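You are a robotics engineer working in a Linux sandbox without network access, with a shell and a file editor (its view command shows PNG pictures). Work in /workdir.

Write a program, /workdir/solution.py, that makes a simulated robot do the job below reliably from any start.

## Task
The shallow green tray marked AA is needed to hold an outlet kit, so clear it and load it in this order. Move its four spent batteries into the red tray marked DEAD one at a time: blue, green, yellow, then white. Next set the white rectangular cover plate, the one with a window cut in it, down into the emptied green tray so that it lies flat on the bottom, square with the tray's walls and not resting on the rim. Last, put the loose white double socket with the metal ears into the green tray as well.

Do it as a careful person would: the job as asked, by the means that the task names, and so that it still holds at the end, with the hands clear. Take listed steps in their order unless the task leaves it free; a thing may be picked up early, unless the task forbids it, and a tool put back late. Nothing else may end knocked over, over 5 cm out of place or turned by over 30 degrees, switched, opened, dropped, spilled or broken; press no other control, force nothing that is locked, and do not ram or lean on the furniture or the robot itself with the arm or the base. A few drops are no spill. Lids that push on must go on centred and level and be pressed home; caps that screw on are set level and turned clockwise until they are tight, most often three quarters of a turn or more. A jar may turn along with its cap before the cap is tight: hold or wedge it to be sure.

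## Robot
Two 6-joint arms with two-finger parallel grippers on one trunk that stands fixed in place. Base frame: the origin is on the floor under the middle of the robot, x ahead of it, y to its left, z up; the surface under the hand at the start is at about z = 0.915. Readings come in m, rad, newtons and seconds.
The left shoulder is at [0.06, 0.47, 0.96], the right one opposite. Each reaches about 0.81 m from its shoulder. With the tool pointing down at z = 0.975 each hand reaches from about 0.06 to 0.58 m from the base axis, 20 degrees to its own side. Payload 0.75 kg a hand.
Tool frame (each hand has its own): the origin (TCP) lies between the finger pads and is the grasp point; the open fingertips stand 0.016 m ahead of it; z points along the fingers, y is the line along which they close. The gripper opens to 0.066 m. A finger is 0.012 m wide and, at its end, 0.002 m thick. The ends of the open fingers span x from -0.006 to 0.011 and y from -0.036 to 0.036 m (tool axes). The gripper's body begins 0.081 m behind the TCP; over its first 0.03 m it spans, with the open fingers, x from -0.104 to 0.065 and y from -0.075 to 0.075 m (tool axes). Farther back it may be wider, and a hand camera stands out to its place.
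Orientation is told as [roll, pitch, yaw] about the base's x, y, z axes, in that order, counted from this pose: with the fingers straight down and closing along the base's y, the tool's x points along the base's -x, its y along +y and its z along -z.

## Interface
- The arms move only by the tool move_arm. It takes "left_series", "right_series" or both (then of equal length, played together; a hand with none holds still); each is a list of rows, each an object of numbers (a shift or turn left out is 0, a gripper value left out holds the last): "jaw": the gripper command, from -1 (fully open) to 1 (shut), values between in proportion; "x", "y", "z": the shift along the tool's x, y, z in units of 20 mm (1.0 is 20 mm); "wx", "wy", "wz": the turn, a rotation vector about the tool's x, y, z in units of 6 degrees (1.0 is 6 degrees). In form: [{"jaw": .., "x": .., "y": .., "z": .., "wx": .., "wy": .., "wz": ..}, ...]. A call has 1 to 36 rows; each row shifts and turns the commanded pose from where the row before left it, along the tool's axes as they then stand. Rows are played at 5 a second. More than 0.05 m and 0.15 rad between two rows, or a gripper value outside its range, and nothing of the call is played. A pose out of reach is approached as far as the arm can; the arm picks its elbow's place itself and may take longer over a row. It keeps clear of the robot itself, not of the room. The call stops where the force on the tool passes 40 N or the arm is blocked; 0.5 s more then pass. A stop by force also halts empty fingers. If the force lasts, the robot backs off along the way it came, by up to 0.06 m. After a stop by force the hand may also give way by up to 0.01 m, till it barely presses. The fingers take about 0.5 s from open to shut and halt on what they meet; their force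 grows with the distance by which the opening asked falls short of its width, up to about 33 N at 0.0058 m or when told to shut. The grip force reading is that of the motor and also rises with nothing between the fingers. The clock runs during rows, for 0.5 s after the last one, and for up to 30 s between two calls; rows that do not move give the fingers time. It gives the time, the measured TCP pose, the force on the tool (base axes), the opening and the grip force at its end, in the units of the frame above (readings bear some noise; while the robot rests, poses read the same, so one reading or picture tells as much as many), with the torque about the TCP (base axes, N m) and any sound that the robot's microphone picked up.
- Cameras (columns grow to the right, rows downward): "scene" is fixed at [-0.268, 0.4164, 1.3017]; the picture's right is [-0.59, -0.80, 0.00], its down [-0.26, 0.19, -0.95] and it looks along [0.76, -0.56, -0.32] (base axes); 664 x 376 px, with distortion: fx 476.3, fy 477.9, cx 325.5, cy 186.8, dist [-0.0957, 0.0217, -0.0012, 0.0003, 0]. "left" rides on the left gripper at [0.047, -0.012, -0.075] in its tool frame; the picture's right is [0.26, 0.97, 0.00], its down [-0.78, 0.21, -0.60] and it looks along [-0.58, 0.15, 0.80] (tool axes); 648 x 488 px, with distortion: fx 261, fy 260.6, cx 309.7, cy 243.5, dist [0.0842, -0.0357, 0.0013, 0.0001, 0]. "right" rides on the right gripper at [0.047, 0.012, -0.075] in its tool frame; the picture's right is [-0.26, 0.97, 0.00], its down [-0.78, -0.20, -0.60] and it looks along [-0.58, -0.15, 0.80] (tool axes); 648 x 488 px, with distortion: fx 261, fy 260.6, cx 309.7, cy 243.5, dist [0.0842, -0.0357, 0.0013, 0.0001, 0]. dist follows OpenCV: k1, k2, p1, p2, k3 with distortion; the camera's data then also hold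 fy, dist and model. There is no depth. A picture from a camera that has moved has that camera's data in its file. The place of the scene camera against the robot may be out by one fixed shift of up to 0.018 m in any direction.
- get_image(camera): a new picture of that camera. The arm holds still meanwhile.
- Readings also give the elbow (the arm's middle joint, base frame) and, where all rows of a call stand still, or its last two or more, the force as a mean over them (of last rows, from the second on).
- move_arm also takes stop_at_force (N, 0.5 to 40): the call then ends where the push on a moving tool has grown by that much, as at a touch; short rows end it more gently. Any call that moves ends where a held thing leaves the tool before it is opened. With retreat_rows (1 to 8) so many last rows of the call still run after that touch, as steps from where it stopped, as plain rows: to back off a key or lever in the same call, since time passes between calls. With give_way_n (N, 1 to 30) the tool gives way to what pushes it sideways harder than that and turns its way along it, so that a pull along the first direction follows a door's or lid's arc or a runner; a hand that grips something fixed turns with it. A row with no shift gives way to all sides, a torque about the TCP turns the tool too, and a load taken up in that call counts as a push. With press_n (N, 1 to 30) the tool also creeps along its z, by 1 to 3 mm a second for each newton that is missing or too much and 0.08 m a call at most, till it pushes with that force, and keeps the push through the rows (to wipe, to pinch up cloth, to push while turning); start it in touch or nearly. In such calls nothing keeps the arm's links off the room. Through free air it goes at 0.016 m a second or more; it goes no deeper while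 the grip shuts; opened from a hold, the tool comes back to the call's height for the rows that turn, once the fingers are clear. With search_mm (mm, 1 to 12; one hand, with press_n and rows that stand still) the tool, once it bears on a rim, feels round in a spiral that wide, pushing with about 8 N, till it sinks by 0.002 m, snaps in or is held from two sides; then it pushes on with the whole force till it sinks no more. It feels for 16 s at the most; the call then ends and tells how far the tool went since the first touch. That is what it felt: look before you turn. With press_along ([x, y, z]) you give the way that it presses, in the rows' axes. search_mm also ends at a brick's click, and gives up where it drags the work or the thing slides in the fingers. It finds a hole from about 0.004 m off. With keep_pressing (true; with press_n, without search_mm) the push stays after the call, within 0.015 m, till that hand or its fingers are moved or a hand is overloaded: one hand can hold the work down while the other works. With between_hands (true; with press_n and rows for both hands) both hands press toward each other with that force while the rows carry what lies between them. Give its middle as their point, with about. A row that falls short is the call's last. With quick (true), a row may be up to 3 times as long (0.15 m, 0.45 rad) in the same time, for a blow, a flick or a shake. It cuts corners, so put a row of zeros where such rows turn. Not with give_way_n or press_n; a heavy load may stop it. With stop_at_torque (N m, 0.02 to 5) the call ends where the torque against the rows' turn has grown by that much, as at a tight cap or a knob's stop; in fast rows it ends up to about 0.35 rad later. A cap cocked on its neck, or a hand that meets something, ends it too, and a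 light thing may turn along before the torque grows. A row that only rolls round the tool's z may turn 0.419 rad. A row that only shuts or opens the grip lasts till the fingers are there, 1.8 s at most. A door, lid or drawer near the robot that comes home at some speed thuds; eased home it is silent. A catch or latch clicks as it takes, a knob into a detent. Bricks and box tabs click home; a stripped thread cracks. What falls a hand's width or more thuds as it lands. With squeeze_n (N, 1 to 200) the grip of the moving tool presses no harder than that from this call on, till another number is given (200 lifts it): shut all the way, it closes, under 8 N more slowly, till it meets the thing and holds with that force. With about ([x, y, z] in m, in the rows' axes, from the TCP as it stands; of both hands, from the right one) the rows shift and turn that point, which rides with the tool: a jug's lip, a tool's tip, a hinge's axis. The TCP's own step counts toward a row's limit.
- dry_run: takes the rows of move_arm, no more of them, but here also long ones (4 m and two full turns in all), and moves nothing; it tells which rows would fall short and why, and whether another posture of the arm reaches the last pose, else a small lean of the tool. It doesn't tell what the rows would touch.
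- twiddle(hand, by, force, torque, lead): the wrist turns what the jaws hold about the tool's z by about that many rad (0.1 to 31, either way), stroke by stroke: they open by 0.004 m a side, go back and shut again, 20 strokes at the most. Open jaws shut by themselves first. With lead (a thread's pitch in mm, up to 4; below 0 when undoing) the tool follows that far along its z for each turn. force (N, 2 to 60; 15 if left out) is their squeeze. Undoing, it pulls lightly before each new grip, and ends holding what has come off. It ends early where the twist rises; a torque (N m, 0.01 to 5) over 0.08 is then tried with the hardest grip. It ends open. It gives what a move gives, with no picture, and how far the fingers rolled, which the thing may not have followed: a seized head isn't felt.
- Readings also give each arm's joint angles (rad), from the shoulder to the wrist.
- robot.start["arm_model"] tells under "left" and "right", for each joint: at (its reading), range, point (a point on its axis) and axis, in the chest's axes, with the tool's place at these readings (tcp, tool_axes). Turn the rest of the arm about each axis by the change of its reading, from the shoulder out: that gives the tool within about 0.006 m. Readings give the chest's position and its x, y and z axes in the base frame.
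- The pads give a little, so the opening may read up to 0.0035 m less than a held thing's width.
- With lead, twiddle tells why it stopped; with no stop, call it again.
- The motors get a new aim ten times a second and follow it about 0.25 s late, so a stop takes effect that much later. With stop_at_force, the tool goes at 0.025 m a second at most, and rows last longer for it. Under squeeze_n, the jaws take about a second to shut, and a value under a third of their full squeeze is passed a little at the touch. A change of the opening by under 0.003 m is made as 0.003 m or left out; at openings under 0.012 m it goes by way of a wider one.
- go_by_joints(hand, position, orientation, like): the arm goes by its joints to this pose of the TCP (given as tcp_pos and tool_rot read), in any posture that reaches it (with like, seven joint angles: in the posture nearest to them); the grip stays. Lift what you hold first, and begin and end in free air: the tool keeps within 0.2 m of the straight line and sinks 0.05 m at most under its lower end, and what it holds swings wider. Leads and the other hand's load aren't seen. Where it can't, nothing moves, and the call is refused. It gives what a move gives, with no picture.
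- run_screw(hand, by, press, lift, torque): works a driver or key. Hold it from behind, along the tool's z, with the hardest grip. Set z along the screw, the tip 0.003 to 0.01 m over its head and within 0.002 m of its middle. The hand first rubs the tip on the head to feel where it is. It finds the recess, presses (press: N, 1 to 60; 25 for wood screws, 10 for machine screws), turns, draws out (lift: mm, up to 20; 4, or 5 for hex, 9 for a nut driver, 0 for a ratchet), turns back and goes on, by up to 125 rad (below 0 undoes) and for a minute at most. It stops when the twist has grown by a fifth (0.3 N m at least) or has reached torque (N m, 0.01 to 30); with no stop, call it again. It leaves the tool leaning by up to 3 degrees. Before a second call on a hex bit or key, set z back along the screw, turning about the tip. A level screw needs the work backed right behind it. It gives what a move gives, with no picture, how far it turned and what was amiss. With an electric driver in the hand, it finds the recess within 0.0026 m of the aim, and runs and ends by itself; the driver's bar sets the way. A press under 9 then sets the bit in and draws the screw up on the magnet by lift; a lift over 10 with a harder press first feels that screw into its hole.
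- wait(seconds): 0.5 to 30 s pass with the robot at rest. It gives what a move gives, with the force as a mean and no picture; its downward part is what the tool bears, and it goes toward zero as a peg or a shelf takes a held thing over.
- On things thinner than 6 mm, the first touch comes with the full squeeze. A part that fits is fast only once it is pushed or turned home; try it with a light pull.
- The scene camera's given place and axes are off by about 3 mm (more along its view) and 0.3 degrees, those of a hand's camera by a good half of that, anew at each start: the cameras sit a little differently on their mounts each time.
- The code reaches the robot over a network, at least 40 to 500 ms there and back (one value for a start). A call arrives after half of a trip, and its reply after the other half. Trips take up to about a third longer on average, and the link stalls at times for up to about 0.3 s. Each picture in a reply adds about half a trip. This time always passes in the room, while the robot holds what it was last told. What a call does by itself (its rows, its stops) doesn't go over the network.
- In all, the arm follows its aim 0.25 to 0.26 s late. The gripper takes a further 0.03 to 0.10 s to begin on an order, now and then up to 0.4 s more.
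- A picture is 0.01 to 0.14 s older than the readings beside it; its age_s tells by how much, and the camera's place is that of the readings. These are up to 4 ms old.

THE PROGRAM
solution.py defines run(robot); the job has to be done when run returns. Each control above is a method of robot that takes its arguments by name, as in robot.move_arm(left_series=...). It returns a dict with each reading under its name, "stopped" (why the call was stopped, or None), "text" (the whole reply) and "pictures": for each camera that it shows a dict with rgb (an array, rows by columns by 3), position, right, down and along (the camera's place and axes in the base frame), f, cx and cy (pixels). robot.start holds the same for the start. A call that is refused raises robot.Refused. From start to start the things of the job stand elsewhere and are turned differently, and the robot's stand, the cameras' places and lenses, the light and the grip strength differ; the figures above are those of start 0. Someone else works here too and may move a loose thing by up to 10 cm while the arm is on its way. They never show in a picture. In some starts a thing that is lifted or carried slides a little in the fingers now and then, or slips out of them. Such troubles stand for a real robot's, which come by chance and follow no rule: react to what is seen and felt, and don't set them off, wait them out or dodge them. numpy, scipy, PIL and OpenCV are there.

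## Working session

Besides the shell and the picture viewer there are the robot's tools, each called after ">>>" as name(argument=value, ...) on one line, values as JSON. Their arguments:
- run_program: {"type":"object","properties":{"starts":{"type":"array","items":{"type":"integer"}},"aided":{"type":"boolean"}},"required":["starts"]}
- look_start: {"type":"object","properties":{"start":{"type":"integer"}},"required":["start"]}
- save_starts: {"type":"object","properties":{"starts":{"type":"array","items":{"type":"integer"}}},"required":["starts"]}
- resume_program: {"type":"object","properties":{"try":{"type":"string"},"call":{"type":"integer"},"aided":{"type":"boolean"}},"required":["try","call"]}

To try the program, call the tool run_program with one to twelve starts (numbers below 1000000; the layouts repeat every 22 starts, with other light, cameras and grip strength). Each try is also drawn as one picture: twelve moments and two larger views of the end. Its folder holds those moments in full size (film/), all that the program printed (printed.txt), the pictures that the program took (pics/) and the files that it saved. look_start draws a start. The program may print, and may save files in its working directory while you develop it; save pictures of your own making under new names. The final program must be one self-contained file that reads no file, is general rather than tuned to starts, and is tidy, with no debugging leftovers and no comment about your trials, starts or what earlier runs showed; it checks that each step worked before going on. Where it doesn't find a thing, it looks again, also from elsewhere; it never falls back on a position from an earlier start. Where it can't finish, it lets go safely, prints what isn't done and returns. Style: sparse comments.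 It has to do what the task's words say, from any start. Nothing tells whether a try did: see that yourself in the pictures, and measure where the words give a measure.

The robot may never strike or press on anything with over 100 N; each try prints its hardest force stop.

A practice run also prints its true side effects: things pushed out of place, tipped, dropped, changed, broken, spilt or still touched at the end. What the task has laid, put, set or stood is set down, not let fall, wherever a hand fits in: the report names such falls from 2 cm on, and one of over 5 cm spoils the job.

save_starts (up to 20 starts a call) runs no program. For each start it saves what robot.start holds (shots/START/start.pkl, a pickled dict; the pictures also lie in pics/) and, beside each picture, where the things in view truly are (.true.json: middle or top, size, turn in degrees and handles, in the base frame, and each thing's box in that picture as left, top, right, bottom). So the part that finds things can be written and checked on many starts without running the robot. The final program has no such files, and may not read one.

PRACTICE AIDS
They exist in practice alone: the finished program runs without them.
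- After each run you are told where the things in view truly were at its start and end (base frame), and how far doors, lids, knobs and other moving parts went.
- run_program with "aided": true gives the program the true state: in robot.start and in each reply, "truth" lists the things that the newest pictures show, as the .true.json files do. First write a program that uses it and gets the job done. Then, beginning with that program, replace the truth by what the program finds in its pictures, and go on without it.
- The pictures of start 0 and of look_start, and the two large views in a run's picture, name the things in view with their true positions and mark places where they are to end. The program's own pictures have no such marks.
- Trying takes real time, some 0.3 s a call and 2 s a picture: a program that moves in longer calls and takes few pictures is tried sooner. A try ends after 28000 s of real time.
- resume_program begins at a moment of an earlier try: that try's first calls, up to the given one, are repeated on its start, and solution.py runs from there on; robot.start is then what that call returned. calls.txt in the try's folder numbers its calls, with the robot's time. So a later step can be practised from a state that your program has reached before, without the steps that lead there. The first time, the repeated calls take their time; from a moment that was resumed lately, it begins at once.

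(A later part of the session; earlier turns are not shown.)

```bash
cd /workdir && ls && wc -l src/*.py && cat src/a_base.py src/b_view.py
```

```text
__pycache__
bats.py
build.sh
chk.py
dev.py
devdrop.py
devlog.py
ed.py
exp1.py
lay.py
mont.py
mv.py
o.sh
off.py
pic.py
pics
probe2_head.py
probe_head.py
runs
shots
slam.py
solution.py
src
src_012
src_014
start0
t1.py
t10.py
t11.py
t12.py
t13.py
t14.py
t15.py
t16.py
t17.py
t18.py
t19.py
t2.py
t20.py
t21.py
t22.py
t23.py
t24.py
t25.py
t26.py
t27.py
t28.py
t29.py
t3.py
t4.py
t5.py
t6.py
t7.py
t8.py
t9.py
v
  333 src/a_base.py
  246 src/b_view.py
  267 src/c_things.py
  145 src/d_scene.py
  189 src/e_plan.py
  270 src/f_job.py
 1450 total
"""Clears the green tray of its batteries, then loads it with the cover plate and the socket."""
import collections
import copy
import itertools

import cv2
import numpy as np
from scipy import ndimage
from scipy.optimize import least_squares
from scipy.spatial.transform import Rotation

BENCH = 0.915
UP = np.array([0.0, 0.0, 1.0])
DOWN = np.diag([-1.0, 1.0, -1.0])
TIP = np.array([0.004, 0.0, 0.0155])  # hand poses are those of this point, between the fingers' ends
OPEN = 0.066
REACH = 0.578  # shoulder to wrist
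IMPOSSIBLE = 40  # a cost


class Setback(Exception):
    """A step did not work out; the job looks again and retries."""


class DeadEnd(Exception):
    """The job cannot be finished."""


# ---------------------------------------------------------------- geometry

def pose(position=(0, 0, 0), rotation=np.eye(3)):
    position, rotation = np.asarray(position, float), np.asarray(rotation, float)
    T = np.zeros(np.broadcast_shapes(position.shape[:-1], rotation.shape[:-2]) + (4, 4))
    T[..., :3, :3], T[..., :3, 3], T[..., 3, 3] = rotation, position, 1
    return T


def turn(axis, angle):
    angle = np.asarray(angle, float)
    i, j = {'x': (1, 2), 'y': (2, 0), 'z': (0, 1)}[axis]
    R = np.zeros(angle.shape + (3, 3)) + np.eye(3)
    R[..., i, i] = R[..., j, j] = np.cos(angle)
    R[..., j, i], R[..., i, j] = np.sin(angle), -np.sin(angle)
    return R


def from_rotvec(v):
    return Rotation.from_rotvec(v).as_matrix()


def to_rotvec(R):
    return Rotation.from_matrix(R).as_rotvec()


def inv(T):
    return np.linalg.inv(T)


def apply(T, points):
    return points @ np.swapaxes(T[..., :3, :3], -1, -2) + T[..., None, :3, 3]


def shifted(T, by):
    return pose(T[..., :3, 3] + by, T[..., :3, :3])


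def flat_pose(x, y, z, yaw):
    return pose(np.stack(np.broadcast_arrays(x, y, z), -1), turn('z', yaw))


def heading(T):
    return np.arctan2(T[..., 1, 0], T[..., 0, 0])


def slant(T):
    return np.arccos(np.minimum(np.abs(T[..., 2, 2]), 1))


def norm(v):
    return np.sqrt(np.einsum('...i,...i', v, v))


def unit(v):
    return v / np.maximum(norm(v), 1e-12)[..., None]


def grid(*axes):
    return np.stack(np.meshgrid(*axes, indexing='ij'), -1).reshape(-1, len(axes)).astype(float)


# ---------------------------------------------------------------- the hand's shape

# Sections of a finger: distance behind its end, x from, x to, inner y, outer y (from half the opening).
FINGER = np.array([[0.000, -0.0049, 0.0048, 0.0000, 0.0024],
                   [0.042, -0.0200, 0.0135, 0.0040, 0.0197],
                   [0.050, -0.0228, 0.0180, 0.0047, 0.0235],
                   [0.058, -0.0256, 0.0215, 0.0055, 0.0255],
                   [0.068, -0.0275, 0.0240, 0.0063, 0.0265],
                   [0.073, -0.0240, 0.0170, 0.0065, 0.0270],
                   [0.097, -0.0220, 0.0150, 0.0085, 0.0300]])


def finger_section(depth, width, side):
    x0, x1, y0, y1 = (np.interp(depth, FINGER[:, 0], FINGER[:, k]) for k in range(1, 5))
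    return grid([x0, x1], side * (width / 2 + np.array([y0, y1])), [-depth])


def hand_points(width):
    """Points all over the fingers and the underside of the gripper's body, for each of the openings."""
    depths = np.r_[0:0.073:0.003, 0.08, 0.09]
    fingers = np.array([finger_section(depth, 1e-6, side) for depth in depths for side in (1, -1)])
    fingers = np.vstack([*fingers, *(fingers[:12, :2] + fingers[:12, 2:]) / 2])
    body = grid(np.linspace(-0.11, 0.065, 13), np.linspace(-0.078, 0.078, 13), [-0.088]).reshape(13, 13, 3)
    body = np.vstack([body[0], body[-1], *body[1:-1, ::12], *body[2:-1:2, 3:-1:3]])
    parting = np.vstack([np.sign(fingers) * [0, 0.5, 0], 0 * body])
    return np.vstack([fingers, body]) + np.asarray(width)[..., None, None] * parting


def finger_outline(width):
    """Points on the fingertips' edges as the hand's camera sees them, their directions, and points within."""
    points, directions, within = [], [], []
    for side in (1, -1):
        end, back = finger_section(0, width, side), finger_section(0.03, width, side)
        for a, b in ((end[3], back[3]), (end[0], back[0]), (end[0], end[2])):
            for t in np.linspace(0.2, 0.8, 8):
                points.append(a + t * (b - a))
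                directions.append(b - a)
                within.append(finger_section(0.02, width, side).mean(0))
    return np.array(points), np.array(directions), np.array(within)


# ---------------------------------------------------------------- one arm

class Arm:
    """Kinematics and motion. Angles are: waist, shoulder, elbow, forearm roll, wrist pitch, tool roll."""

    # Calibration: joint offsets, sag of shoulder and elbow, base shift, camera shift, camera turn.
    SPREAD = np.array([.03, .015, .015, .06, .02, .05, .02, .02] + [.002] * 3 + [.0003] * 3 + [.003] * 3)

    def __init__(self, robot, name):
        self.robot, self.name = robot, name
        self.side = 1 if name == 'left' else -1
        model = robot.start['arm_model'][name]
        points = np.array(model['point'])
        self.shoulder = points[1] + np.round(robot.start['chest position'], 3)
        self.upper, self.fore = norm(points[3] - points[1]), norm(points[5] - points[3])
        self.hand = TIP + UP * norm(model['tcp'] - points[5])
        self.calibration = np.zeros(len(self.SPREAD))
        self.mount = np.eye(4)
        self.mount_shift = np.zeros(3)
        self.lag_trim = np.zeros((2, 6))
        self.sense = np.zeros(6)
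        self.command = None
        self.take(robot.start)

    def forward(self, q):
        waist = turn('z', q[..., 0])
        upper, fore = waist @ turn('y', q[..., 1]), waist @ turn('y', q[..., 1] + q[..., 2])
        R = fore @ turn('x', q[..., 3]) @ turn('y', q[..., 4]) @ turn('x', q[..., 5]) @ turn('y', np.pi / 2)
        return pose(self.shoulder + self.upper * upper[..., 0] + self.fore * fore[..., 0] + R @ self.hand, R)

    def wrist(self, T):
        return T[..., :3, 3] - T[..., :3, :3] @ self.hand - self.shoulder

    def inverse(self, T):
        w = self.wrist(T)
        span = np.minimum(norm(w), self.upper + self.fore - 1e-6)
        waist, dip = np.arctan2(w[..., 1], w[..., 0]), -np.arctan2(w[..., 2], norm(w[..., :2]))
        rise, fall = (np.arccos(np.clip((span ** 2 + a ** 2 - b ** 2) / (2 * span * a), -1, 1))
                      for a, b in ((self.upper, self.fore), (self.fore, self.upper)))
        W = turn('y', -dip - fall) @ turn('z', -waist) @ T[..., :3, :3] @ turn('y', -np.pi / 2)
        return np.stack([waist, dip - rise, rise + fall, np.arctan2(W[..., 1, 0], -W[..., 2, 0]),
                         np.arccos(np.clip(W[..., 0, 0], -1, 1)), np.arctan2(W[..., 0, 1], W[..., 0, 2])], -1)

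    def levers(self, q):
        """How far out the weight hangs from the shoulder and from the elbow."""
        T = self.forward(q)
        out = norm((self.wrist(T) + 0.06 * T[..., :3, 2])[..., :2])
        return out, out - self.upper * np.cos(q[..., 1])

    def offsets(self, q, calibration):
        out, fore = self.levers(q)
        error = np.zeros_like(q) + calibration[:6]
        error[..., 1] += calibration[6] * (out - 0.5)
        error[..., 2] += calibration[7] * (fore - 0.3)
        return error

    def true_pose(self, q, calibration=None):
        calibration = self.calibration if calibration is None else calibration
        return shifted(self.forward(q + self.offsets(q, calibration)), calibration[8:11])

    def angles_for(self, T):
        q = self.inverse(shifted(T, -self.calibration[8:11]))
        return q - self.offsets(q - self.offsets(q, self.calibration), self.calibration)

    def camera_in_hand(self, calibration=None):
        calibration = self.calibration if calibration is None else calibration
        return pose(calibration[11:14], from_rotvec(calibration[14:17])) @ shifted(self.mount, self.mount_shift)

    @property
    def pose(self):
        return self.true_pose(self.q)

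    def take(self, reply):
        R = Rotation.from_euler('xyz', reply[self.name + '_tool_rot']).as_matrix() @ DOWN
        self.read = pose(reply[self.name + '_tcp_pos'], R) @ pose(TIP)
        self.q = self.inverse(self.read)
        self.width, self.joints = reply[self.name + '_grip_width'], reply[self.name + '_joint angles']

    def strain(self, T):
        """A cost for awkward postures."""
        q, span = self.inverse(T), norm(self.wrist(T))
        excess = np.maximum([5 * (span - REACH), 5 * (0.25 - span), 0.35 - q[..., 4], q[..., 4] - 2.08,
                             np.abs(q[..., 3]) - 1.4, np.abs(q[..., 5]) - 2.5], 0).sum(0)
        stretch = np.clip(1 + (span - REACH) / 0.025, 0, 1)
        return 0.15 * q[..., 5] ** 2 + 0.4 * stretch ** 2 + IMPOSSIBLE * (np.minimum(excess / 0.02, 1) + 4 * excess)

    def within_reach(self, T):
        """The pose, leant about the fingertips toward the shoulder as far as the arm needs."""
        axis = unit(np.cross(T[:3, 3] - self.shoulder, UP))
        lean = np.radians(np.arange(0, 70, 0.25))
        options = pose(T[:3, 3], from_rotvec(lean[:, None] * axis) @ T[:3, :3])
        fine = (norm(self.wrist(options)) < REACH + 0.003) & (self.inverse(options)[:, 4] < 2.13)
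        if not fine.any():
            raise Setback('a pose is out of reach')
        return options[fine.argmax()]

    def lag(self, q, sense):
        """How far each joint's command has to lead it, against weight and friction, to move in that sense."""
        out, fore = self.levers(q)
        weight = np.array([0, -0.053 * out, -0.018 * fore, 0, 0, 0])
        friction = np.array([0.0025, 0.008 + 0.030 * out, 0.004 + 0.019 * fore, 0.0035, 0.0055, 0.0035])
        return weight + sense * friction + np.where(sense > 0, self.lag_trim[0], np.where(
            sense < 0, self.lag_trim[1], self.lag_trim.mean(0)))

    def holding(self):
        """The command that holds the arm where it is, without pushing."""
        return self.forward(self.q + self.lag(self.q, np.zeros(6)))

    def anchor(self):
        """Gives the arm an absolute command, from which later rows can count."""
        self.command = self.holding()
        tcp = self.command @ pose(-TIP)
        try:
            self.take(self.robot.go_by_joints(
                hand=self.name, position=tcp[:3, 3].tolist(), like=list(self.joints),
                orientation=Rotation.from_matrix(tcp[:3, :3] @ DOWN).as_euler('xyz').tolist()))
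        except self.robot.Refused:
            self.command = self.read

    def play(self, targets, jaw=None, **options):
        if self.command is None:
            self.anchor()
        commands = [self.command]
        for T in targets:
            last = commands[-1]
            spin = to_rotvec(T[:3, :3] @ last[:3, :3].T)
            count = int(max(norm((T - last)[:3, 3]) / 0.045, norm(spin) / 0.145)) + 1
            commands += [pose(last[:3, 3] + t * (T - last)[:3, 3], from_rotvec(t * spin) @ last[:3, :3])
                         for t in np.arange(1, count + 1) / count]
        rows = []
        for before, after in zip(commands, commands[1:]):
            step = pose(TIP) @ inv(before) @ after @ pose(-TIP)
            values = np.r_[step[:3, 3] / 0.02, to_rotvec(step[:3, :3]) / np.radians(6)]
            rows.append(dict(zip(('x', 'y', 'z', 'wx', 'wy', 'wz'), np.round(values, 6).tolist())))
        if jaw is not None:
            rows[0]['jaw'] = float(np.clip(1 - 2 * jaw / OPEN, -1, 1))
        self.command = commands[-1]
        for first in range(0, len(rows), 36):
            reply = self.robot.move_arm(**{self.name + '_series': rows[first:first + 36]}, **options)
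            self.take(reply)
            if reply['stopped'] or 'out of reach' in reply['text']:
                self.command = None
            if reply['stopped']:
                return reply['stopped']
        return None

    def path(self, start, goal, step):
        a, b = self.angles_for(start), self.angles_for(goal)
        count = int(np.ceil(max(norm(goal[:3, 3] - start[:3, 3]) / step, np.abs(b - a)[3:].sum() / 0.16,
                                norm(to_rotvec(start[:3, :3].T @ goal[:3, :3])) / 0.11, 1)))
        t = np.arange(1, count + 1)[:, None] / count
        poses = pose(start[:3, 3] + t * (goal - start)[:3, 3], self.true_pose(a + t * (b - a))[:, :3, :3])
        return [self.angles_for(self.within_reach(T)) for T in poses]

    def move(self, *goals, step=0.025, jaw=None):
        """Moves the fingertips in straight lines through the goals, a step to a row."""
        angles, start = [], self.pose
        for goal in goals:
            goal = self.within_reach(goal)
            angles += self.path(start, goal, step)
            start = goal
        aims, held, sense = [], self.q, np.zeros(6)
        for q in angles:
            moving = np.abs(q - held) > np.where((q - held) * sense > 0, 0, 0.001)
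            new = np.where(moving, np.sign(q - held), sense)
            if (new != sense)[:3].any():  # the slack is taken up first, so that the joints start together
                aims.append(held + self.lag(held, np.where(new == sense, new, 0.8 * new)))
            held, sense = np.where(moving, q, held), new
            aims.append(held + self.lag(held, sense))
        self.sense = sense
        return self.play(self.forward(np.array(aims + aims[-1:])), jaw)

    def joint_error(self, goal, spread):
        """The joints' likeliest share in the distance to the goal; damped, since the arm is often nearly straight."""
        def twist(T):
            return np.concatenate([(T - here)[..., :3, 3] / 0.0007, to_rotvec(T[..., :3, :3] @ here[:3, :3].T) / 0.004], -1)

        here = self.pose
        J = twist(self.true_pose(self.q + 1e-5 * np.eye(6))).T / 1e-5
        return np.linalg.solve(J.T @ J + np.eye(6) / spread ** 2, J.T @ twist(goal))

    def travel(self, *goals, step=0.025, jaw=None):
        """A move that ends in free air, and so shows how much lead the joints need."""
        stopped = self.move(*goals, step=step, jaw=jaw)
        if not stopped:
            short = self.joint_error(self.within_reach(goals[-1]), 0.005)
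            self.lag_trim += 0.2 * np.clip(short, -0.008, 0.008) * [self.sense > 0, self.sense < 0]
            self.lag_trim = np.clip(self.lag_trim, -0.02, 0.02)
        return stopped

    def settle(self, goal, across=0.0012, height=0.002, tries=5):
        goal = self.within_reach(goal)
        for _ in range(tries):
            error = (goal - self.pose)[:3, 3]
            if norm(error[:2]) < across and abs(error[2]) < height:
                break
            self.travel(self.true_pose(self.q + self.joint_error(goal, 0.015)), step=0.006)

    def set_jaw(self, width, **options):
        hold = self.holding()
        self.play([hold])
        self.play([hold] * 3, width, **options)

# ---------------------------------------------------------------- pictures

class Area:
    """A raster over the bench: rows along x, columns along y."""

    def __init__(self, low, high, cell):
        self.low, self.high, self.cell = np.asarray(low, float), np.asarray(high, float), cell
        self.shape = tuple(np.round((self.high - self.low) / cell).astype(int))

    def points(self, z):
        xy = self.place(np.stack(np.indices(self.shape), -1))
        return np.dstack([xy, np.full(self.shape, z)]).astype(np.float32)

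    def place(self, index):
        return self.low + np.asarray(index) * self.cell

    def look_up(self, raster, xy):
        index = np.clip(np.round((xy - self.low) / self.cell).astype(int), 0, np.array(self.shape) - 1)
        return raster[index[..., 0], index[..., 1]]


WORKTOP = Area((0.12, -0.6), (0.75, 0.6), 0.0015)

PAINTS = {
    'red': lambda r, g, b: 2 * np.maximum(r - np.maximum(g, b), 0) / (r + 0.5),
    'green': lambda r, g, b: 3.5 * np.maximum(g - np.maximum(r, b), 0) / (g + 0.5),
    'vivid green': lambda r, g, b: 2 * np.log(np.maximum(g - r, 0) + 0.05),
    'blue': lambda r, g, b: 2.5 * np.maximum(b - g, 0) / (b + 0.3),
    'yellow': lambda r, g, b: 1.5 * np.maximum(np.minimum(r, g) - b, 0) / (g + 0.3),
    'white': lambda r, g, b: np.log(np.minimum(np.minimum(r, g), b) + 0.3),
}


def blur(image, sigma):
    return cv2.GaussianBlur(image, (0, 0), sigma)


def sample(image, pixels, how=cv2.INTER_LINEAR):
    pixels = np.asarray(pixels, np.float32)
    return cv2.remap(image, pixels[None], None, how)[0] if pixels.ndim == 2 else cv2.remap(image, pixels, None, how)


class View:
    """A picture from a hand's camera."""

    def __init__(self, arm):
        self.arm, self.width, self.read = arm, arm.width, arm.read
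        data = arm.robot.get_image(camera=arm.name)['pictures'][arm.name]
        self.rgb = np.asarray(data['rgb'], np.float32)
        self.focal, self.centre = np.array([data['f'], data.get('fy', data['f'])]), np.array([data['cx'], data['cy']])
        self.lens = np.array(data.get('dist', np.zeros(5)), float)
        axes = Rotation.from_matrix(np.array([data['right'], data['down'], data['along']]).T).as_matrix()
        self.given = pose(data['position'], axes)
        self.features = {}
        self.hand = self.camera = self.clear = None

    def angles(self):
        return self.arm.inverse(self.given @ inv(self.arm.mount))

    def locate(self):
        self.hand = self.arm.true_pose(self.angles())
        self.camera = self.hand @ self.arm.camera_in_hand()
        self.clear = np.ones(self.rgb.shape[:2], np.uint8)
        for side, (a, b) in itertools.product((1, -1), zip(FINGER[:-1, 0], FINGER[1:, 0])):
            piece = np.vstack([finger_section(depth, self.width, side) for depth in (a, b)])
            self.clear[self.cover(apply(self.hand, piece), 2 + 100 * a)] = 0
        return self

    def cover(self, corners, margin=1):
        """The pixels that a convex body with these corners covers."""
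        t = np.linspace(0, 1, 7)[:, None, None, None]
        pixels = self.project((corners[:, None] * t + corners[None] * (1 - t)).reshape(-1, 3))
        hull = cv2.convexHull(np.clip(pixels, -3000, 3000).round().astype(np.int32))
        mask = cv2.fillConvexPoly(np.zeros_like(self.clear), hull, 1)
        return cv2.polylines(mask, [hull], True, 1, int(2 * margin)) > 0

    def only(self, pixels):
        part = copy.copy(self)
        part.clear = self.clear * pixels
        return part

    def project(self, points):
        local = (points - self.camera[:3, 3]) @ self.camera[:3, :3]
        x, y = np.moveaxis(local[..., :2] / np.maximum(local[..., 2:], 1e-4), -1, 0)
        k1, k2, p1, p2, k3 = self.lens
        r2 = np.minimum(x * x + y * y, 2.6)
        gain = 1 + r2 * (k1 + r2 * (k2 + r2 * k3)) + 2 * np.clip(p1 * y + p2 * x, -0.01, 0.01)
        return np.stack([x * gain + p2 * r2, y * gain + p1 * r2], -1) * self.focal + self.centre

    def sees(self, points):
        return sample(self.clear, np.clip(self.project(points), -9, 9999), cv2.INTER_NEAREST) > 0

    def from_above(self, image, area, z):
        """The image as laid on the level z, and where that is seen sharply enough."""
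        points = area.points(z)
        pixels = np.clip(self.project(points), -9, 9999)
        grain = norm(points - self.camera[:3, 3]) ** 2 / max(self.camera[2, 3] - z, 0.01) / self.focal[0]
        return sample(image, pixels), (sample(self.clear, pixels, cv2.INTER_NEAREST) > 0) & (grain < 0.003)

    def bounds(self):
        """Two corners of the stretch of bench that is in view."""
        area = Area(WORKTOP.low, WORKTOP.high, 0.02)
        places = np.vstack([area.place(np.argwhere(self.from_above(self.clear, area, BENCH)[1])), self.hand[:2, 3]])
        return places.min(0) - 0.03, places.max(0) + 0.03

    def colours(self):
        """The picture with the bench's grey as 1."""
        if 'colours' not in self.features:
            rgb, seen = self.from_above(self.rgb, Area((0.3, -0.5), (0.6, 0.5), 0.006), BENCH)
            bench = rgb[seen & (np.ptp(rgb, axis=2) < 0.3 * rgb.max(2)) & (rgb.max(2) < 250)]
            grey = np.median(bench, 0) if len(bench) > 30 else np.float32(130)
            self.features['colours'] = blur(self.rgb, 0.7) / grey
        return self.features['colours']

    def paint(self, name):
        if name not in self.features:
            self.features[name] = PAINTS[name](*cv2.split(self.colours()))
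        return self.features[name]

    def texture(self):
        rgb, seen = self.from_above(self.rgb, WORKTOP, BENCH)
        soft = blur(rgb, 1.0)
        high, low = soft.max(2), soft.min(2)
        grey = np.log(rgb.mean(2) + 20)
        return np.clip(blur(grey, 0.8) - blur(grey, 4), -0.2, 0.2), seen & (high - low < 0.3 * high + 8) & (low < 245)

    def edges(self, feature, points, directions, within, radius):
        """Looks across a model's edges for a fall of the feature: the pixels found, the normals, the falls."""
        pixels = self.project(points)
        along = unit(self.project(points + 1e-4 * unit(directions)) - pixels)
        normals = along[:, ::-1] * [1, -1]
        inward = self.project(points + 1e-3 * unit(within - points)) - pixels
        normals *= np.where((inward * normals).sum(1) > 0, -1, 1)[:, None]
        steps = np.arange(-radius - 1.25, radius + 1.3, 0.25)
        lines = np.clip(pixels[:, None] + normals[:, None] * steps[:, None], -9, 9999)
        profile, clear = sample(feature, lines), sample(self.clear, lines, cv2.INTER_NEAREST)
        fall = (profile[:, :-10] - profile[:, 10:]) * clear[:, :-10] * clear[:, 10:]
        steps = steps[5:-5]
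        best = (fall / (1 + (steps / (radius + 1)) ** 2)).argmax(1)
        return pixels + normals * steps[best, None], normals, fall[np.arange(len(best)), best]


# ---------------------------------------------------------------- calibration

def fit_mount(arm, views):
    """Finds where the camera sits against the fingertips that it sees."""
    mounts = np.array([inv(view.read) @ view.given for view in views])
    arm.mount = pose(mounts[:, :3, 3].mean(0), Rotation.from_matrix(mounts[:, :3, :3]).mean().as_matrix())
    dark = [-np.minimum(blur(view.rgb.max(2), 0.8), 150) for view in views]
    outlines = [finger_outline(view.width) for view in views]

    def misfit(shift):
        errors = []
        for view, outline, (pixels, normals, fall) in zip(views, outlines, found):
            view.camera = shifted(arm.mount, shift)
            errors.append(((view.project(outline[0]) - pixels) * normals).sum(1) * (fall > 15))
        return np.concatenate(errors + [shift / 0.005])

    for radius in (18, 10, 5, 3):
        found = []
        for view, feature, outline in zip(views, dark, outlines):
            view.camera, view.clear = shifted(arm.mount, arm.mount_shift), np.ones(feature.shape, np.uint8)
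            found.append(view.edges(feature, *outline, radius))
        arm.mount_shift = least_squares(misfit, arm.mount_shift, loss='soft_l1', f_scale=radius / 8, x_scale=1e-3).x


def match_patches(first, second, radius, half=10):
    """Raster places at which two views show the same bit of the bench's grain."""
    (a, seen_a), (b, seen_b) = first, second
    both = cv2.erode((seen_a & seen_b).astype(np.uint8), np.ones((2 * half + 1,) * 2, np.uint8))
    edge = half + radius
    places = np.argwhere(both[edge:-edge:10, edge:-edge:10]) * 10 + edge
    pairs = []
    for i, j in places[::len(places) // 150 + 1]:
        patch = a[i - half:i + half + 1, j - half:j + half + 1]
        if np.median(np.abs(patch)) < 0.01:
            continue
        score = cv2.matchTemplate(b[i - edge:i + edge + 1, j - edge:j + edge + 1], patch, cv2.TM_CCOEFF_NORMED)
        y, x = np.unravel_index(score.argmax(), score.shape)
        if score[y, x] < 0.65 or not (0 < x < 2 * radius and 0 < y < 2 * radius):
            continue
        s = score[y - 1:y + 2, x - 1:x + 2]
        mixed = (s[0, 2] + s[2, 0] - s[0, 0] - s[2, 2]) / 4
        bend = np.array([[2 * s[1, 1] - s[0, 1] - s[2, 1], mixed], [mixed, 2 * s[1, 1] - s[1, 0] - s[1, 2]]])
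        if np.linalg.eigvalsh(bend)[0] > 0.04:
            dy, dx = np.linalg.solve(bend, [(s[2, 1] - s[0, 1]) / 2, (s[1, 2] - s[1, 0]) / 2])
            pairs.append([(i, j), (i + y - radius + dy, j + x - radius + dx)])
    if len(pairs) < 12:
        return None
    pairs = np.array(pairs, np.float32)
    warp, agree = cv2.findHomography(pairs[:, 0], pairs[:, 1], cv2.RANSAC, 0.7)
    return pairs[agree.ravel() > 0] if warp is not None and agree.sum() >= 12 else None


def calibrate(arms, views):
    """Fits both arms' errors so that all views agree on the bench's grain. Returns the misfit in pixels."""
    angles = [np.array([view.angles() for view in views if view.arm is arm]) for arm in arms]
    views = [view for arm in arms for view in views if view.arm is arm]

    def misfit(x):
        cameras, strays = [], []
        for arm, q, calibration in zip(arms, angles, x.reshape(2, -1) * Arm.SPREAD):
            hands = arm.true_pose(q, calibration)
            cameras.append(hands @ arm.camera_in_hand(calibration))
            strays.append((hands - arm.forward(q))[:, :3, 3].ravel() / 0.01)
        a, b = np.concatenate(cameras)[links.T]
        ray = np.einsum('nij,nj->ni', a[:, :3, :3], rays[:, 0])
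        spot = a[:, :3, 3] + ray * ((BENCH - a[:, 2, 3]) / ray[:, 2])[:, None]
        seen = np.einsum('nji,nj->ni', b[:, :3, :3], unit(spot - b[:, :3, 3]))
        return np.concatenate([(seen - rays[:, 1]).ravel() * 500, x * 0.5] + strays)

    x = np.concatenate([arm.calibration / Arm.SPREAD for arm in arms])
    for radius in (20, 10, 3):
        textures = [view.locate().texture() for view in views]
        links, rays = [], []
        for link in itertools.combinations(range(len(views)), 2):
            pairs = match_patches(textures[link[0]], textures[link[1]], radius)
            if pairs is not None:
                spots = np.dstack([WORKTOP.place(pairs), np.full((len(pairs), 2), BENCH)])
                rays.append(np.stack([unit(apply(inv(views[k].camera), spots[:, n])) for n, k in enumerate(link)], 1))
                links += [link] * len(pairs)
        if not links:
            return np.inf
        links, rays = np.array(links), np.concatenate(rays)
        x = least_squares(misfit, x, loss='soft_l1', f_scale=radius / 3, max_nfev=15).x
        for arm, calibration in zip(arms, x.reshape(2, -1) * Arm.SPREAD):
            arm.calibration = calibration
    for view in views:
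        view.locate()
    return np.median(norm(misfit(x)[:3 * len(links)].reshape(-1, 3))) / 500 * views[0].focal[0]


def bare_bench(views):
    """Where two views from different places agree on the grain, nothing stands on the bench."""
    textures = [view.texture() for view in views]
    bare = np.zeros(WORKTOP.shape, bool)
    for i, j in itertools.combinations(range(len(views)), 2):
        if norm((views[i].camera - views[j].camera)[:3, 3]) > 0.05:
            (a, seen_a), (b, seen_b) = textures[i], textures[j]
            both = seen_a & seen_b
            a, b = np.clip(a, -0.06, 0.06) * both, np.clip(b, -0.06, 0.06) * both
            a, b = a - blur(a, 2), b - blur(b, 2)
            bare |= both & (blur(a * b, 4) > 0.7 * np.sqrt(blur(a * a, 4) * blur(b * b, 4)) + 1e-5)
    return ndimage.binary_opening(ndimage.binary_closing(bare, iterations=3), iterations=5)
```

```bash
cd /workdir && cat src/c_things.py
```

```text
# ---------------------------------------------------------------- the things

# How far a fit may shift and turn a thing.
LYING = np.array([0.01, 0.01, 0, 0, 0, 0.3])
UNMOVED = np.array([0.001, 0.001, 0, 0, 0, 0.02])
PROPPED = np.array([0.01, 0.01, 0.006, 0.15, 0.15, 0.2])
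HELD = np.array([0.002, 0.002, 0.001, 0.03, 0.03, 0.05])


class Sighting:
    """A pose, the share of the outline that is in view, and the share of that which fits the picture."""

    def __init__(self, T, seen, fit):
        self.pose, self.seen, self.fit = T, seen, fit
        self.score = seen * (fit - 0.5) * 2


def block(length, width, low, high, radius=0.0):
    """The corners of an upright block with rounded sides."""
    angles = np.radians([0, 30, 60, 90] if radius else [0])
    quarter = np.array([length, width]) / 2 - radius + radius * np.stack([np.cos(angles), np.sin(angles)], 1)
    return np.array([[*(xy * sign), z] for z in (low, high) for sign in grid([1, -1], [1, -1]) for xy in quarter])


def along_edges(starts, ends, spacing):
    counts = np.round(norm(ends - starts) / spacing).astype(int)
    shares = np.concatenate([(np.arange(n) + 0.5) / max(n, 1) for n in counts])[:, None]
    directions = np.repeat(ends - starts, counts, 0)
    return np.repeat(starts, counts, 0) + shares * directions, directions


def corner_distance(a, b):
    return np.hypot(np.maximum(a, 0), np.maximum(b, 0)) + np.minimum(np.maximum(a, b), 0)


def box_distance(points, size):
    return corner_distance(np.abs(points[..., 0]) - size[0] / 2, np.abs(points[..., 1]) - size[1] / 2)


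class Thing:
    """Something of the job. Its frame lies in its middle, with x along its length."""

    props = [('x', 0.25), ('y', 0.17)]  # how it may be tilted when it has fallen on something
    contrast = 0.2
    least_fit = 0.62
    pose = None

    def __init__(self, name, paint, size):
        self.name, self.paint, self.size = name, paint, np.array(size)
        self.top = self.size[2] / 2
        self.levels = [self.top]
        box = grid(np.linspace(-1, 1, 9), np.linspace(-1, 1, 5), [-1, 1])
        self.surface = box[np.abs(box[:, :2]).max(1) == 1] * self.size / 2

    def distance(self, local):
        return corner_distance(self.footprint(local), np.abs(local[..., 2]) - self.top)

    def footprint(self, xy):
        return self.face(xy)

    def grasp(self, choice):
        """For choices in [-1, 1]: the hand's pose in the thing's frame, the width held, the opening and a cost."""
        kind, flip, pitch, roll, gap, along = choice.T
        offset, yaw, width, most_roll, most_shift, tip_height = np.array(self.holds)[(kind > 0).astype(int)].T
        R = (turn('z', yaw) @ turn('x', roll * most_roll) @ turn('y', pitch * 0.8)
             @ turn('z', np.pi * (flip > 0)) @ DOWN)
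        lowest = FINGER[0, 2] * np.abs(R[:, 2, 0]) + (width / 2 + FINGER[0, 4]) * np.abs(R[:, 2, 1])
        depth = (tip_height + lowest - self.top) / R[:, 2, 2]
        position = np.stack([along * most_shift, offset, 0 * offset], 1) + depth[:, None] * R[:, :, 2]
        return pose(position, R), width, width + 0.011 + 0.007 * gap, 2.5 * roll ** 2 + 1.5 * pitch ** 4 + along ** 2

    def face(self, xy):
        """The distance from the painted face, as seen from above."""
        return box_distance(xy, self.size[:2])

    def outline(self, view, T):
        corners = apply(T, self.corners)
        hull = corners[cv2.convexHull(view.project(corners).astype(np.float32), returnPoints=False).ravel()]
        points, directions = along_edges(hull, np.roll(hull, -1, 0), self.size[0] / 40)
        return points, directions, corners.mean(0) + 0 * points

    def looks_right(self, view, T):
        return True

    def fit(self, view, guess, spread=LYING, slack=0.004):
        """Lays the outline on the picture. A seventh unknown is how far the camera's blur swells the outline."""
        feature, x, T = view.paint(self.paint), np.zeros(7), guess
        pixel = norm((view.camera - guess)[:3, 3]) / view.focal[0]
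        for radius in np.maximum(np.round(np.array([1, 1, 0.7, 0.4, 0.2, 0]) * slack / pixel), 2):
            points, directions, within = self.outline(view, T)
            if len(points) < 8:
                return Sighting(guess, 0, 0)
            found, normals, fall = view.edges(feature, points, directions, within, radius)
            motions = np.concatenate([np.eye(3)[:, None] + 0 * points, np.cross(np.eye(3)[:, None], points - T[:3, 3])])
            pixels = view.project(points)
            J = ((view.project(points + 1e-5 * motions) - pixels) * normals).sum(-1).T / 1e-5 * spread
            J = np.c_[J, np.full(len(J), 0.3)]
            error, step = ((found - pixels) * normals).sum(1) - 0.3 * x[6], np.zeros(7)
            for _ in range(4):
                weights = 0.5 * (fall > self.contrast) / (1 + (2 * (error - J @ step) / radius) ** 2)
                step = np.linalg.solve(J.T * weights @ J + np.eye(7), J.T * weights @ error - x)
            x += step
            T = pose(guess[:3, 3] + x[:3] * spread[:3], from_rotvec(x[3:6] * spread[3:]) @ guess[:3, :3])
        seen = view.sees(points + 2 * pixel * unit(points - within)) & view.sees(points)
        fits = seen & (fall > self.contrast) & (np.abs(error - J @ step) < max(1.2, 0.0009 / pixel))
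        return Sighting(T, seen.mean(), fits.sum() / max(seen.sum(), 1))

    def recognise(self, view, guess, spread=LYING, slack=0.004):
        sighting = self.fit(view, guess, spread, slack)
        return sighting if sighting.seen and self.looks_right(view, sighting.pose) else Sighting(sighting.pose, 0, 0)

    def candidates(self, view, low, high, floor, count=4):
        """Poses between these corners where the paint is strongest on the face and weakest around it."""
        area = Area(low, high, self.size[0] / 36)
        layers = [view.from_above(view.paint(self.paint), area, floor + self.top + z) for z in self.levels]
        face, seen = layers[0][0], layers[0][1].astype(np.float32)
        around = np.min([np.where(valid, image, face) for image, valid in layers], 0)
        usual = blur(face * seen, 14) / (blur(seen, 14) + 1e-4)
        offsets = grid(*[np.arange(-26, 27) * area.cell] * 2)
        yaws, scores = np.radians(np.arange(0, 180, 10)), []
        for yaw in yaws:
            depth = self.face(offsets @ turn('z', yaw)[:2, :2]).reshape(53, 53) / area.cell
            on, off = (cv2.filter2D((image - usual) * seen, -1, band / band.sum(), borderType=cv2.BORDER_CONSTANT)
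                       for image, band in ((face, np.abs(depth + 1.5) < 1.3), (around, np.abs(depth - 1.8) < 1.3)))
            scores.append(on - off)
        scores = np.dstack(scores)
        best = scores.max(2)
        peaks = np.argwhere((best == ndimage.maximum_filter(best, 13)) & (best > self.contrast / 2))
        peaks = sorted(map(tuple, peaks), key=lambda peak: -best[peak])[:count]
        return [flat_pose(*area.place(peak), floor + self.top, yaws[scores[peak].argmax()] + quarter * np.pi / 2)
                for peak in peaks for quarter in range(1 + (self.size[1] > 0.65 * self.size[0]))]


class Tray(Thing):
    WALL = 0.004

    def __init__(self, name, paint, size):
        super().__init__(name, paint, size)
        self.inside = self.size[:2] - 2 * self.WALL
        self.levels = [self.top, -self.top]
        self.corners = block(*self.size[:2] - 0.0006, 0.0015 - self.top, self.top - 0.001, 0.007)

    def footprint(self, xy):
        return np.abs(box_distance(xy, self.size[:2] - self.WALL)) - self.WALL / 2

    def peer(self, view, thing):
        """The part of a view that shows the tray's bottom. A green thing on green shows by its stronger colour."""
        levels = self.top, self.WALL + 0.012 - self.top
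        part = view.only(np.all([view.cover(apply(self.pose, block(*self.inside, z, z))) for z in levels], 0))
        if thing.paint == self.paint:
            part = part.only(ndimage.binary_erosion(blur(view.paint(self.paint), 1.5) > 0.15, iterations=2))
            part.features = {**view.features, self.paint: view.paint('vivid green')}
        return part


class Battery(Thing):
    # Ways to hold it: y of the place, yaw, width, greatest roll, greatest shift along x, height of the fingertips.
    holds = [(0, 0, 0.014, 0.5, 0.012, 0.0008), (0, np.pi / 2, 0.048, 0.1, 0, 0.002)]
    tilts = (0.9, 0.5)  # how far it may be tilted about its x and y when it is set down
    props = [('y', 0.25)]
    HUES = {'blue': 223, 'green': 130, 'yellow': 48}

    def __init__(self, colour):
        super().__init__(colour + ' battery', colour, (0.048, 0.014, 0.014))
        self.levels = [0, 0.005, -0.005]
        self.corners = np.array([[x, self.top * np.cos(a), self.top * np.sin(a)]
                                 for x in (-0.024, 0.024) for a in np.radians(np.arange(0, 360, 15))])
        self.surface = np.vstack([self.corners[::3] * [share, 1, 1] for share in (1, 0.6, 0.2)])

    def distance(self, local):
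        return corner_distance(np.abs(local[..., 0]) - self.size[0] / 2, norm(local[..., 1:]) - self.top)

    def has_its_colour(self, view, points):
        rgb = sample(view.colours(), view.project(points))
        hue, saturation, value = cv2.cvtColor(rgb[None], cv2.COLOR_RGB2HSV)[0].T
        if self.paint == 'white':
            return view.sees(points) & (saturation < 0.28) & (value > 0.6)
        return view.sees(points) & (saturation > 0.18) & (np.abs(hue - self.HUES[self.paint]) < 25)

    def looks_right(self, view, T):
        core = apply(T, grid(np.linspace(-0.02, 0.02, 15), [-0.004, -0.002, 0, 0.002, 0.004], [0]))
        return self.has_its_colour(view, core).sum() > 0.5 * view.sees(core).sum()

    def glimpses(self, view, tray):
        """One that stands or leans in a tray is known only as a patch of its colour there."""
        inside = grid(*[np.arange(-side / 2, side / 2, 0.002) for side in tray.inside], [tray.top - 0.01])
        points = apply(tray.pose, inside)
        patch = points[self.has_its_colour(view, points)]
        if len(patch) < 25:
            return []
        return [Sighting(flat_pose(*patch.mean(0)[:2], BENCH + tray.WALL + self.top, heading(self.pose)), 1, 0.26)]


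class Plate(Thing):
    holds = [(side * 0.0257, 0, 0.0185, 0.1, 0.018, 0) for side in (1, -1)]  # by a bar beside the window
    tilts = (0.28, 0.14)
    WINDOW = np.array([0.068, 0.033])
    contrast = 0.06
    least_fit = 0.75

    def __init__(self):
        super().__init__('cover plate', 'white', (0.114, 0.07, 0.005))
        self.corners = block(*self.size[:2], -self.top, self.top)

    def face(self, xy):
        return np.maximum(box_distance(xy, self.size[:2]), -box_distance(xy, self.WINDOW))

    def outline(self, view, T):
        """The top's edges, but not those above a side face that shows: it may look like either plate or bench."""
        round_trip = np.array([[1, 1], [-1, 1], [-1, -1], [1, -1]]) / 2
        loops = [apply(T, np.c_[xy, [self.top] * 4]) for xy in (round_trip * (self.size[:2] - 0.0008), round_trip[::-1] * self.WINDOW)]
        points, directions = along_edges(np.vstack(loops), np.vstack([np.roll(loop, -1, 0) for loop in loops]), 0.003)
        inward = unit(np.cross(T[:3, 2], directions))
        sharp = (unit(view.camera[:3, 3] - points) * inward).sum(1) > -0.12
        return points[sharp], directions[sharp], (points + 0.005 * inward)[sharp]

    def looks_right(self, view, T):
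        """It is smooth, where the bench has a grain."""
        bars = np.vstack([grid([-0.028, -0.023, 0.023, 0.028], np.linspace(-0.05, 0.05, 21))[:, ::-1],
                          grid([-0.05, -0.041, 0.041, 0.05], np.linspace(-0.02, 0.02, 9))])
        points = apply(T, np.c_[bars, np.full(len(bars), self.top)])
        shade = sample(view.paint(self.paint), view.project(points))[view.sees(points)]
        return len(shade) > 20 and np.median(np.abs(np.diff(shade, 2))) < 0.03


class Socket(Thing):
    """It lies face up, or after a fall perhaps on its side, where the face shows as a strip beside two screws."""

    tilts = (0.25, 0.2)
    HOLES = np.vstack([grid([-0.0226, 0.0116], [0]), grid([-0.0148, 0.0194], [-0.0038, 0.0038])])
    SCREWS = grid([-0.017, 0.017], [-0.0016])
    STRIP = np.array([0, 0.0097, 0])
    contrast = 0.06

    def __init__(self):
        self.lay(on_side=False)

    def lay(self, on_side):
        super().__init__('socket', 'white', (0.104, 0.026, 0.034) if on_side else (0.104, 0.034, 0.026))
        self.on_side, self.white = on_side, (0.066, 0.006 if on_side else 0.033)
        self.holds = [(0, 0, self.size[1], 0.22, 0.012, self.size[2] - 0.019)] * 2
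        self.props = [] if on_side else Thing.props
        self.corners = block(*self.white, self.top - (0.001 if on_side else 0.005), self.top - 0.0005)
        self.corners += on_side * self.STRIP
        self.surface[np.abs(self.surface[:, 0]) > 0.04] *= [1, 0.5, 0.5]

    def footprint(self, xy):
        return np.minimum(box_distance(xy, (0.069, self.size[1] + 0.002)), box_distance(xy, self.size * [1, 0.5, 1]))

    def face(self, xy):
        return box_distance(xy, self.white)

    def candidates(self, *where):
        found = super().candidates(*where)
        if self.on_side:
            return [T @ flat_pose(0, 0, 0, yaw) @ pose(-self.STRIP) for T in found for yaw in (0, np.pi)]
        return found

    def looks_right(self, view, T):
        xy = grid(np.linspace(-0.029, 0.029, 40), np.linspace(-0.012, 0.012, 17))
        points = apply(T, np.c_[xy, np.full(len(xy), self.top)])
        seen = view.sees(points)
        feature, marks = (view.paint('yellow'), self.SCREWS) if self.on_side else (-view.paint('white'), self.HOLES)
        shade = sample(feature, view.project(points))[seen]
        patterns = [np.exp(-(norm(xy[seen, None] - way * marks) / 0.0028) ** 2).sum(1) for way in (1, -1)]
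        return seen.mean() > 0.4 and max(unit(shade - shade.mean()) @ unit(p - p.mean()) for p in patterns) > 0.45
```

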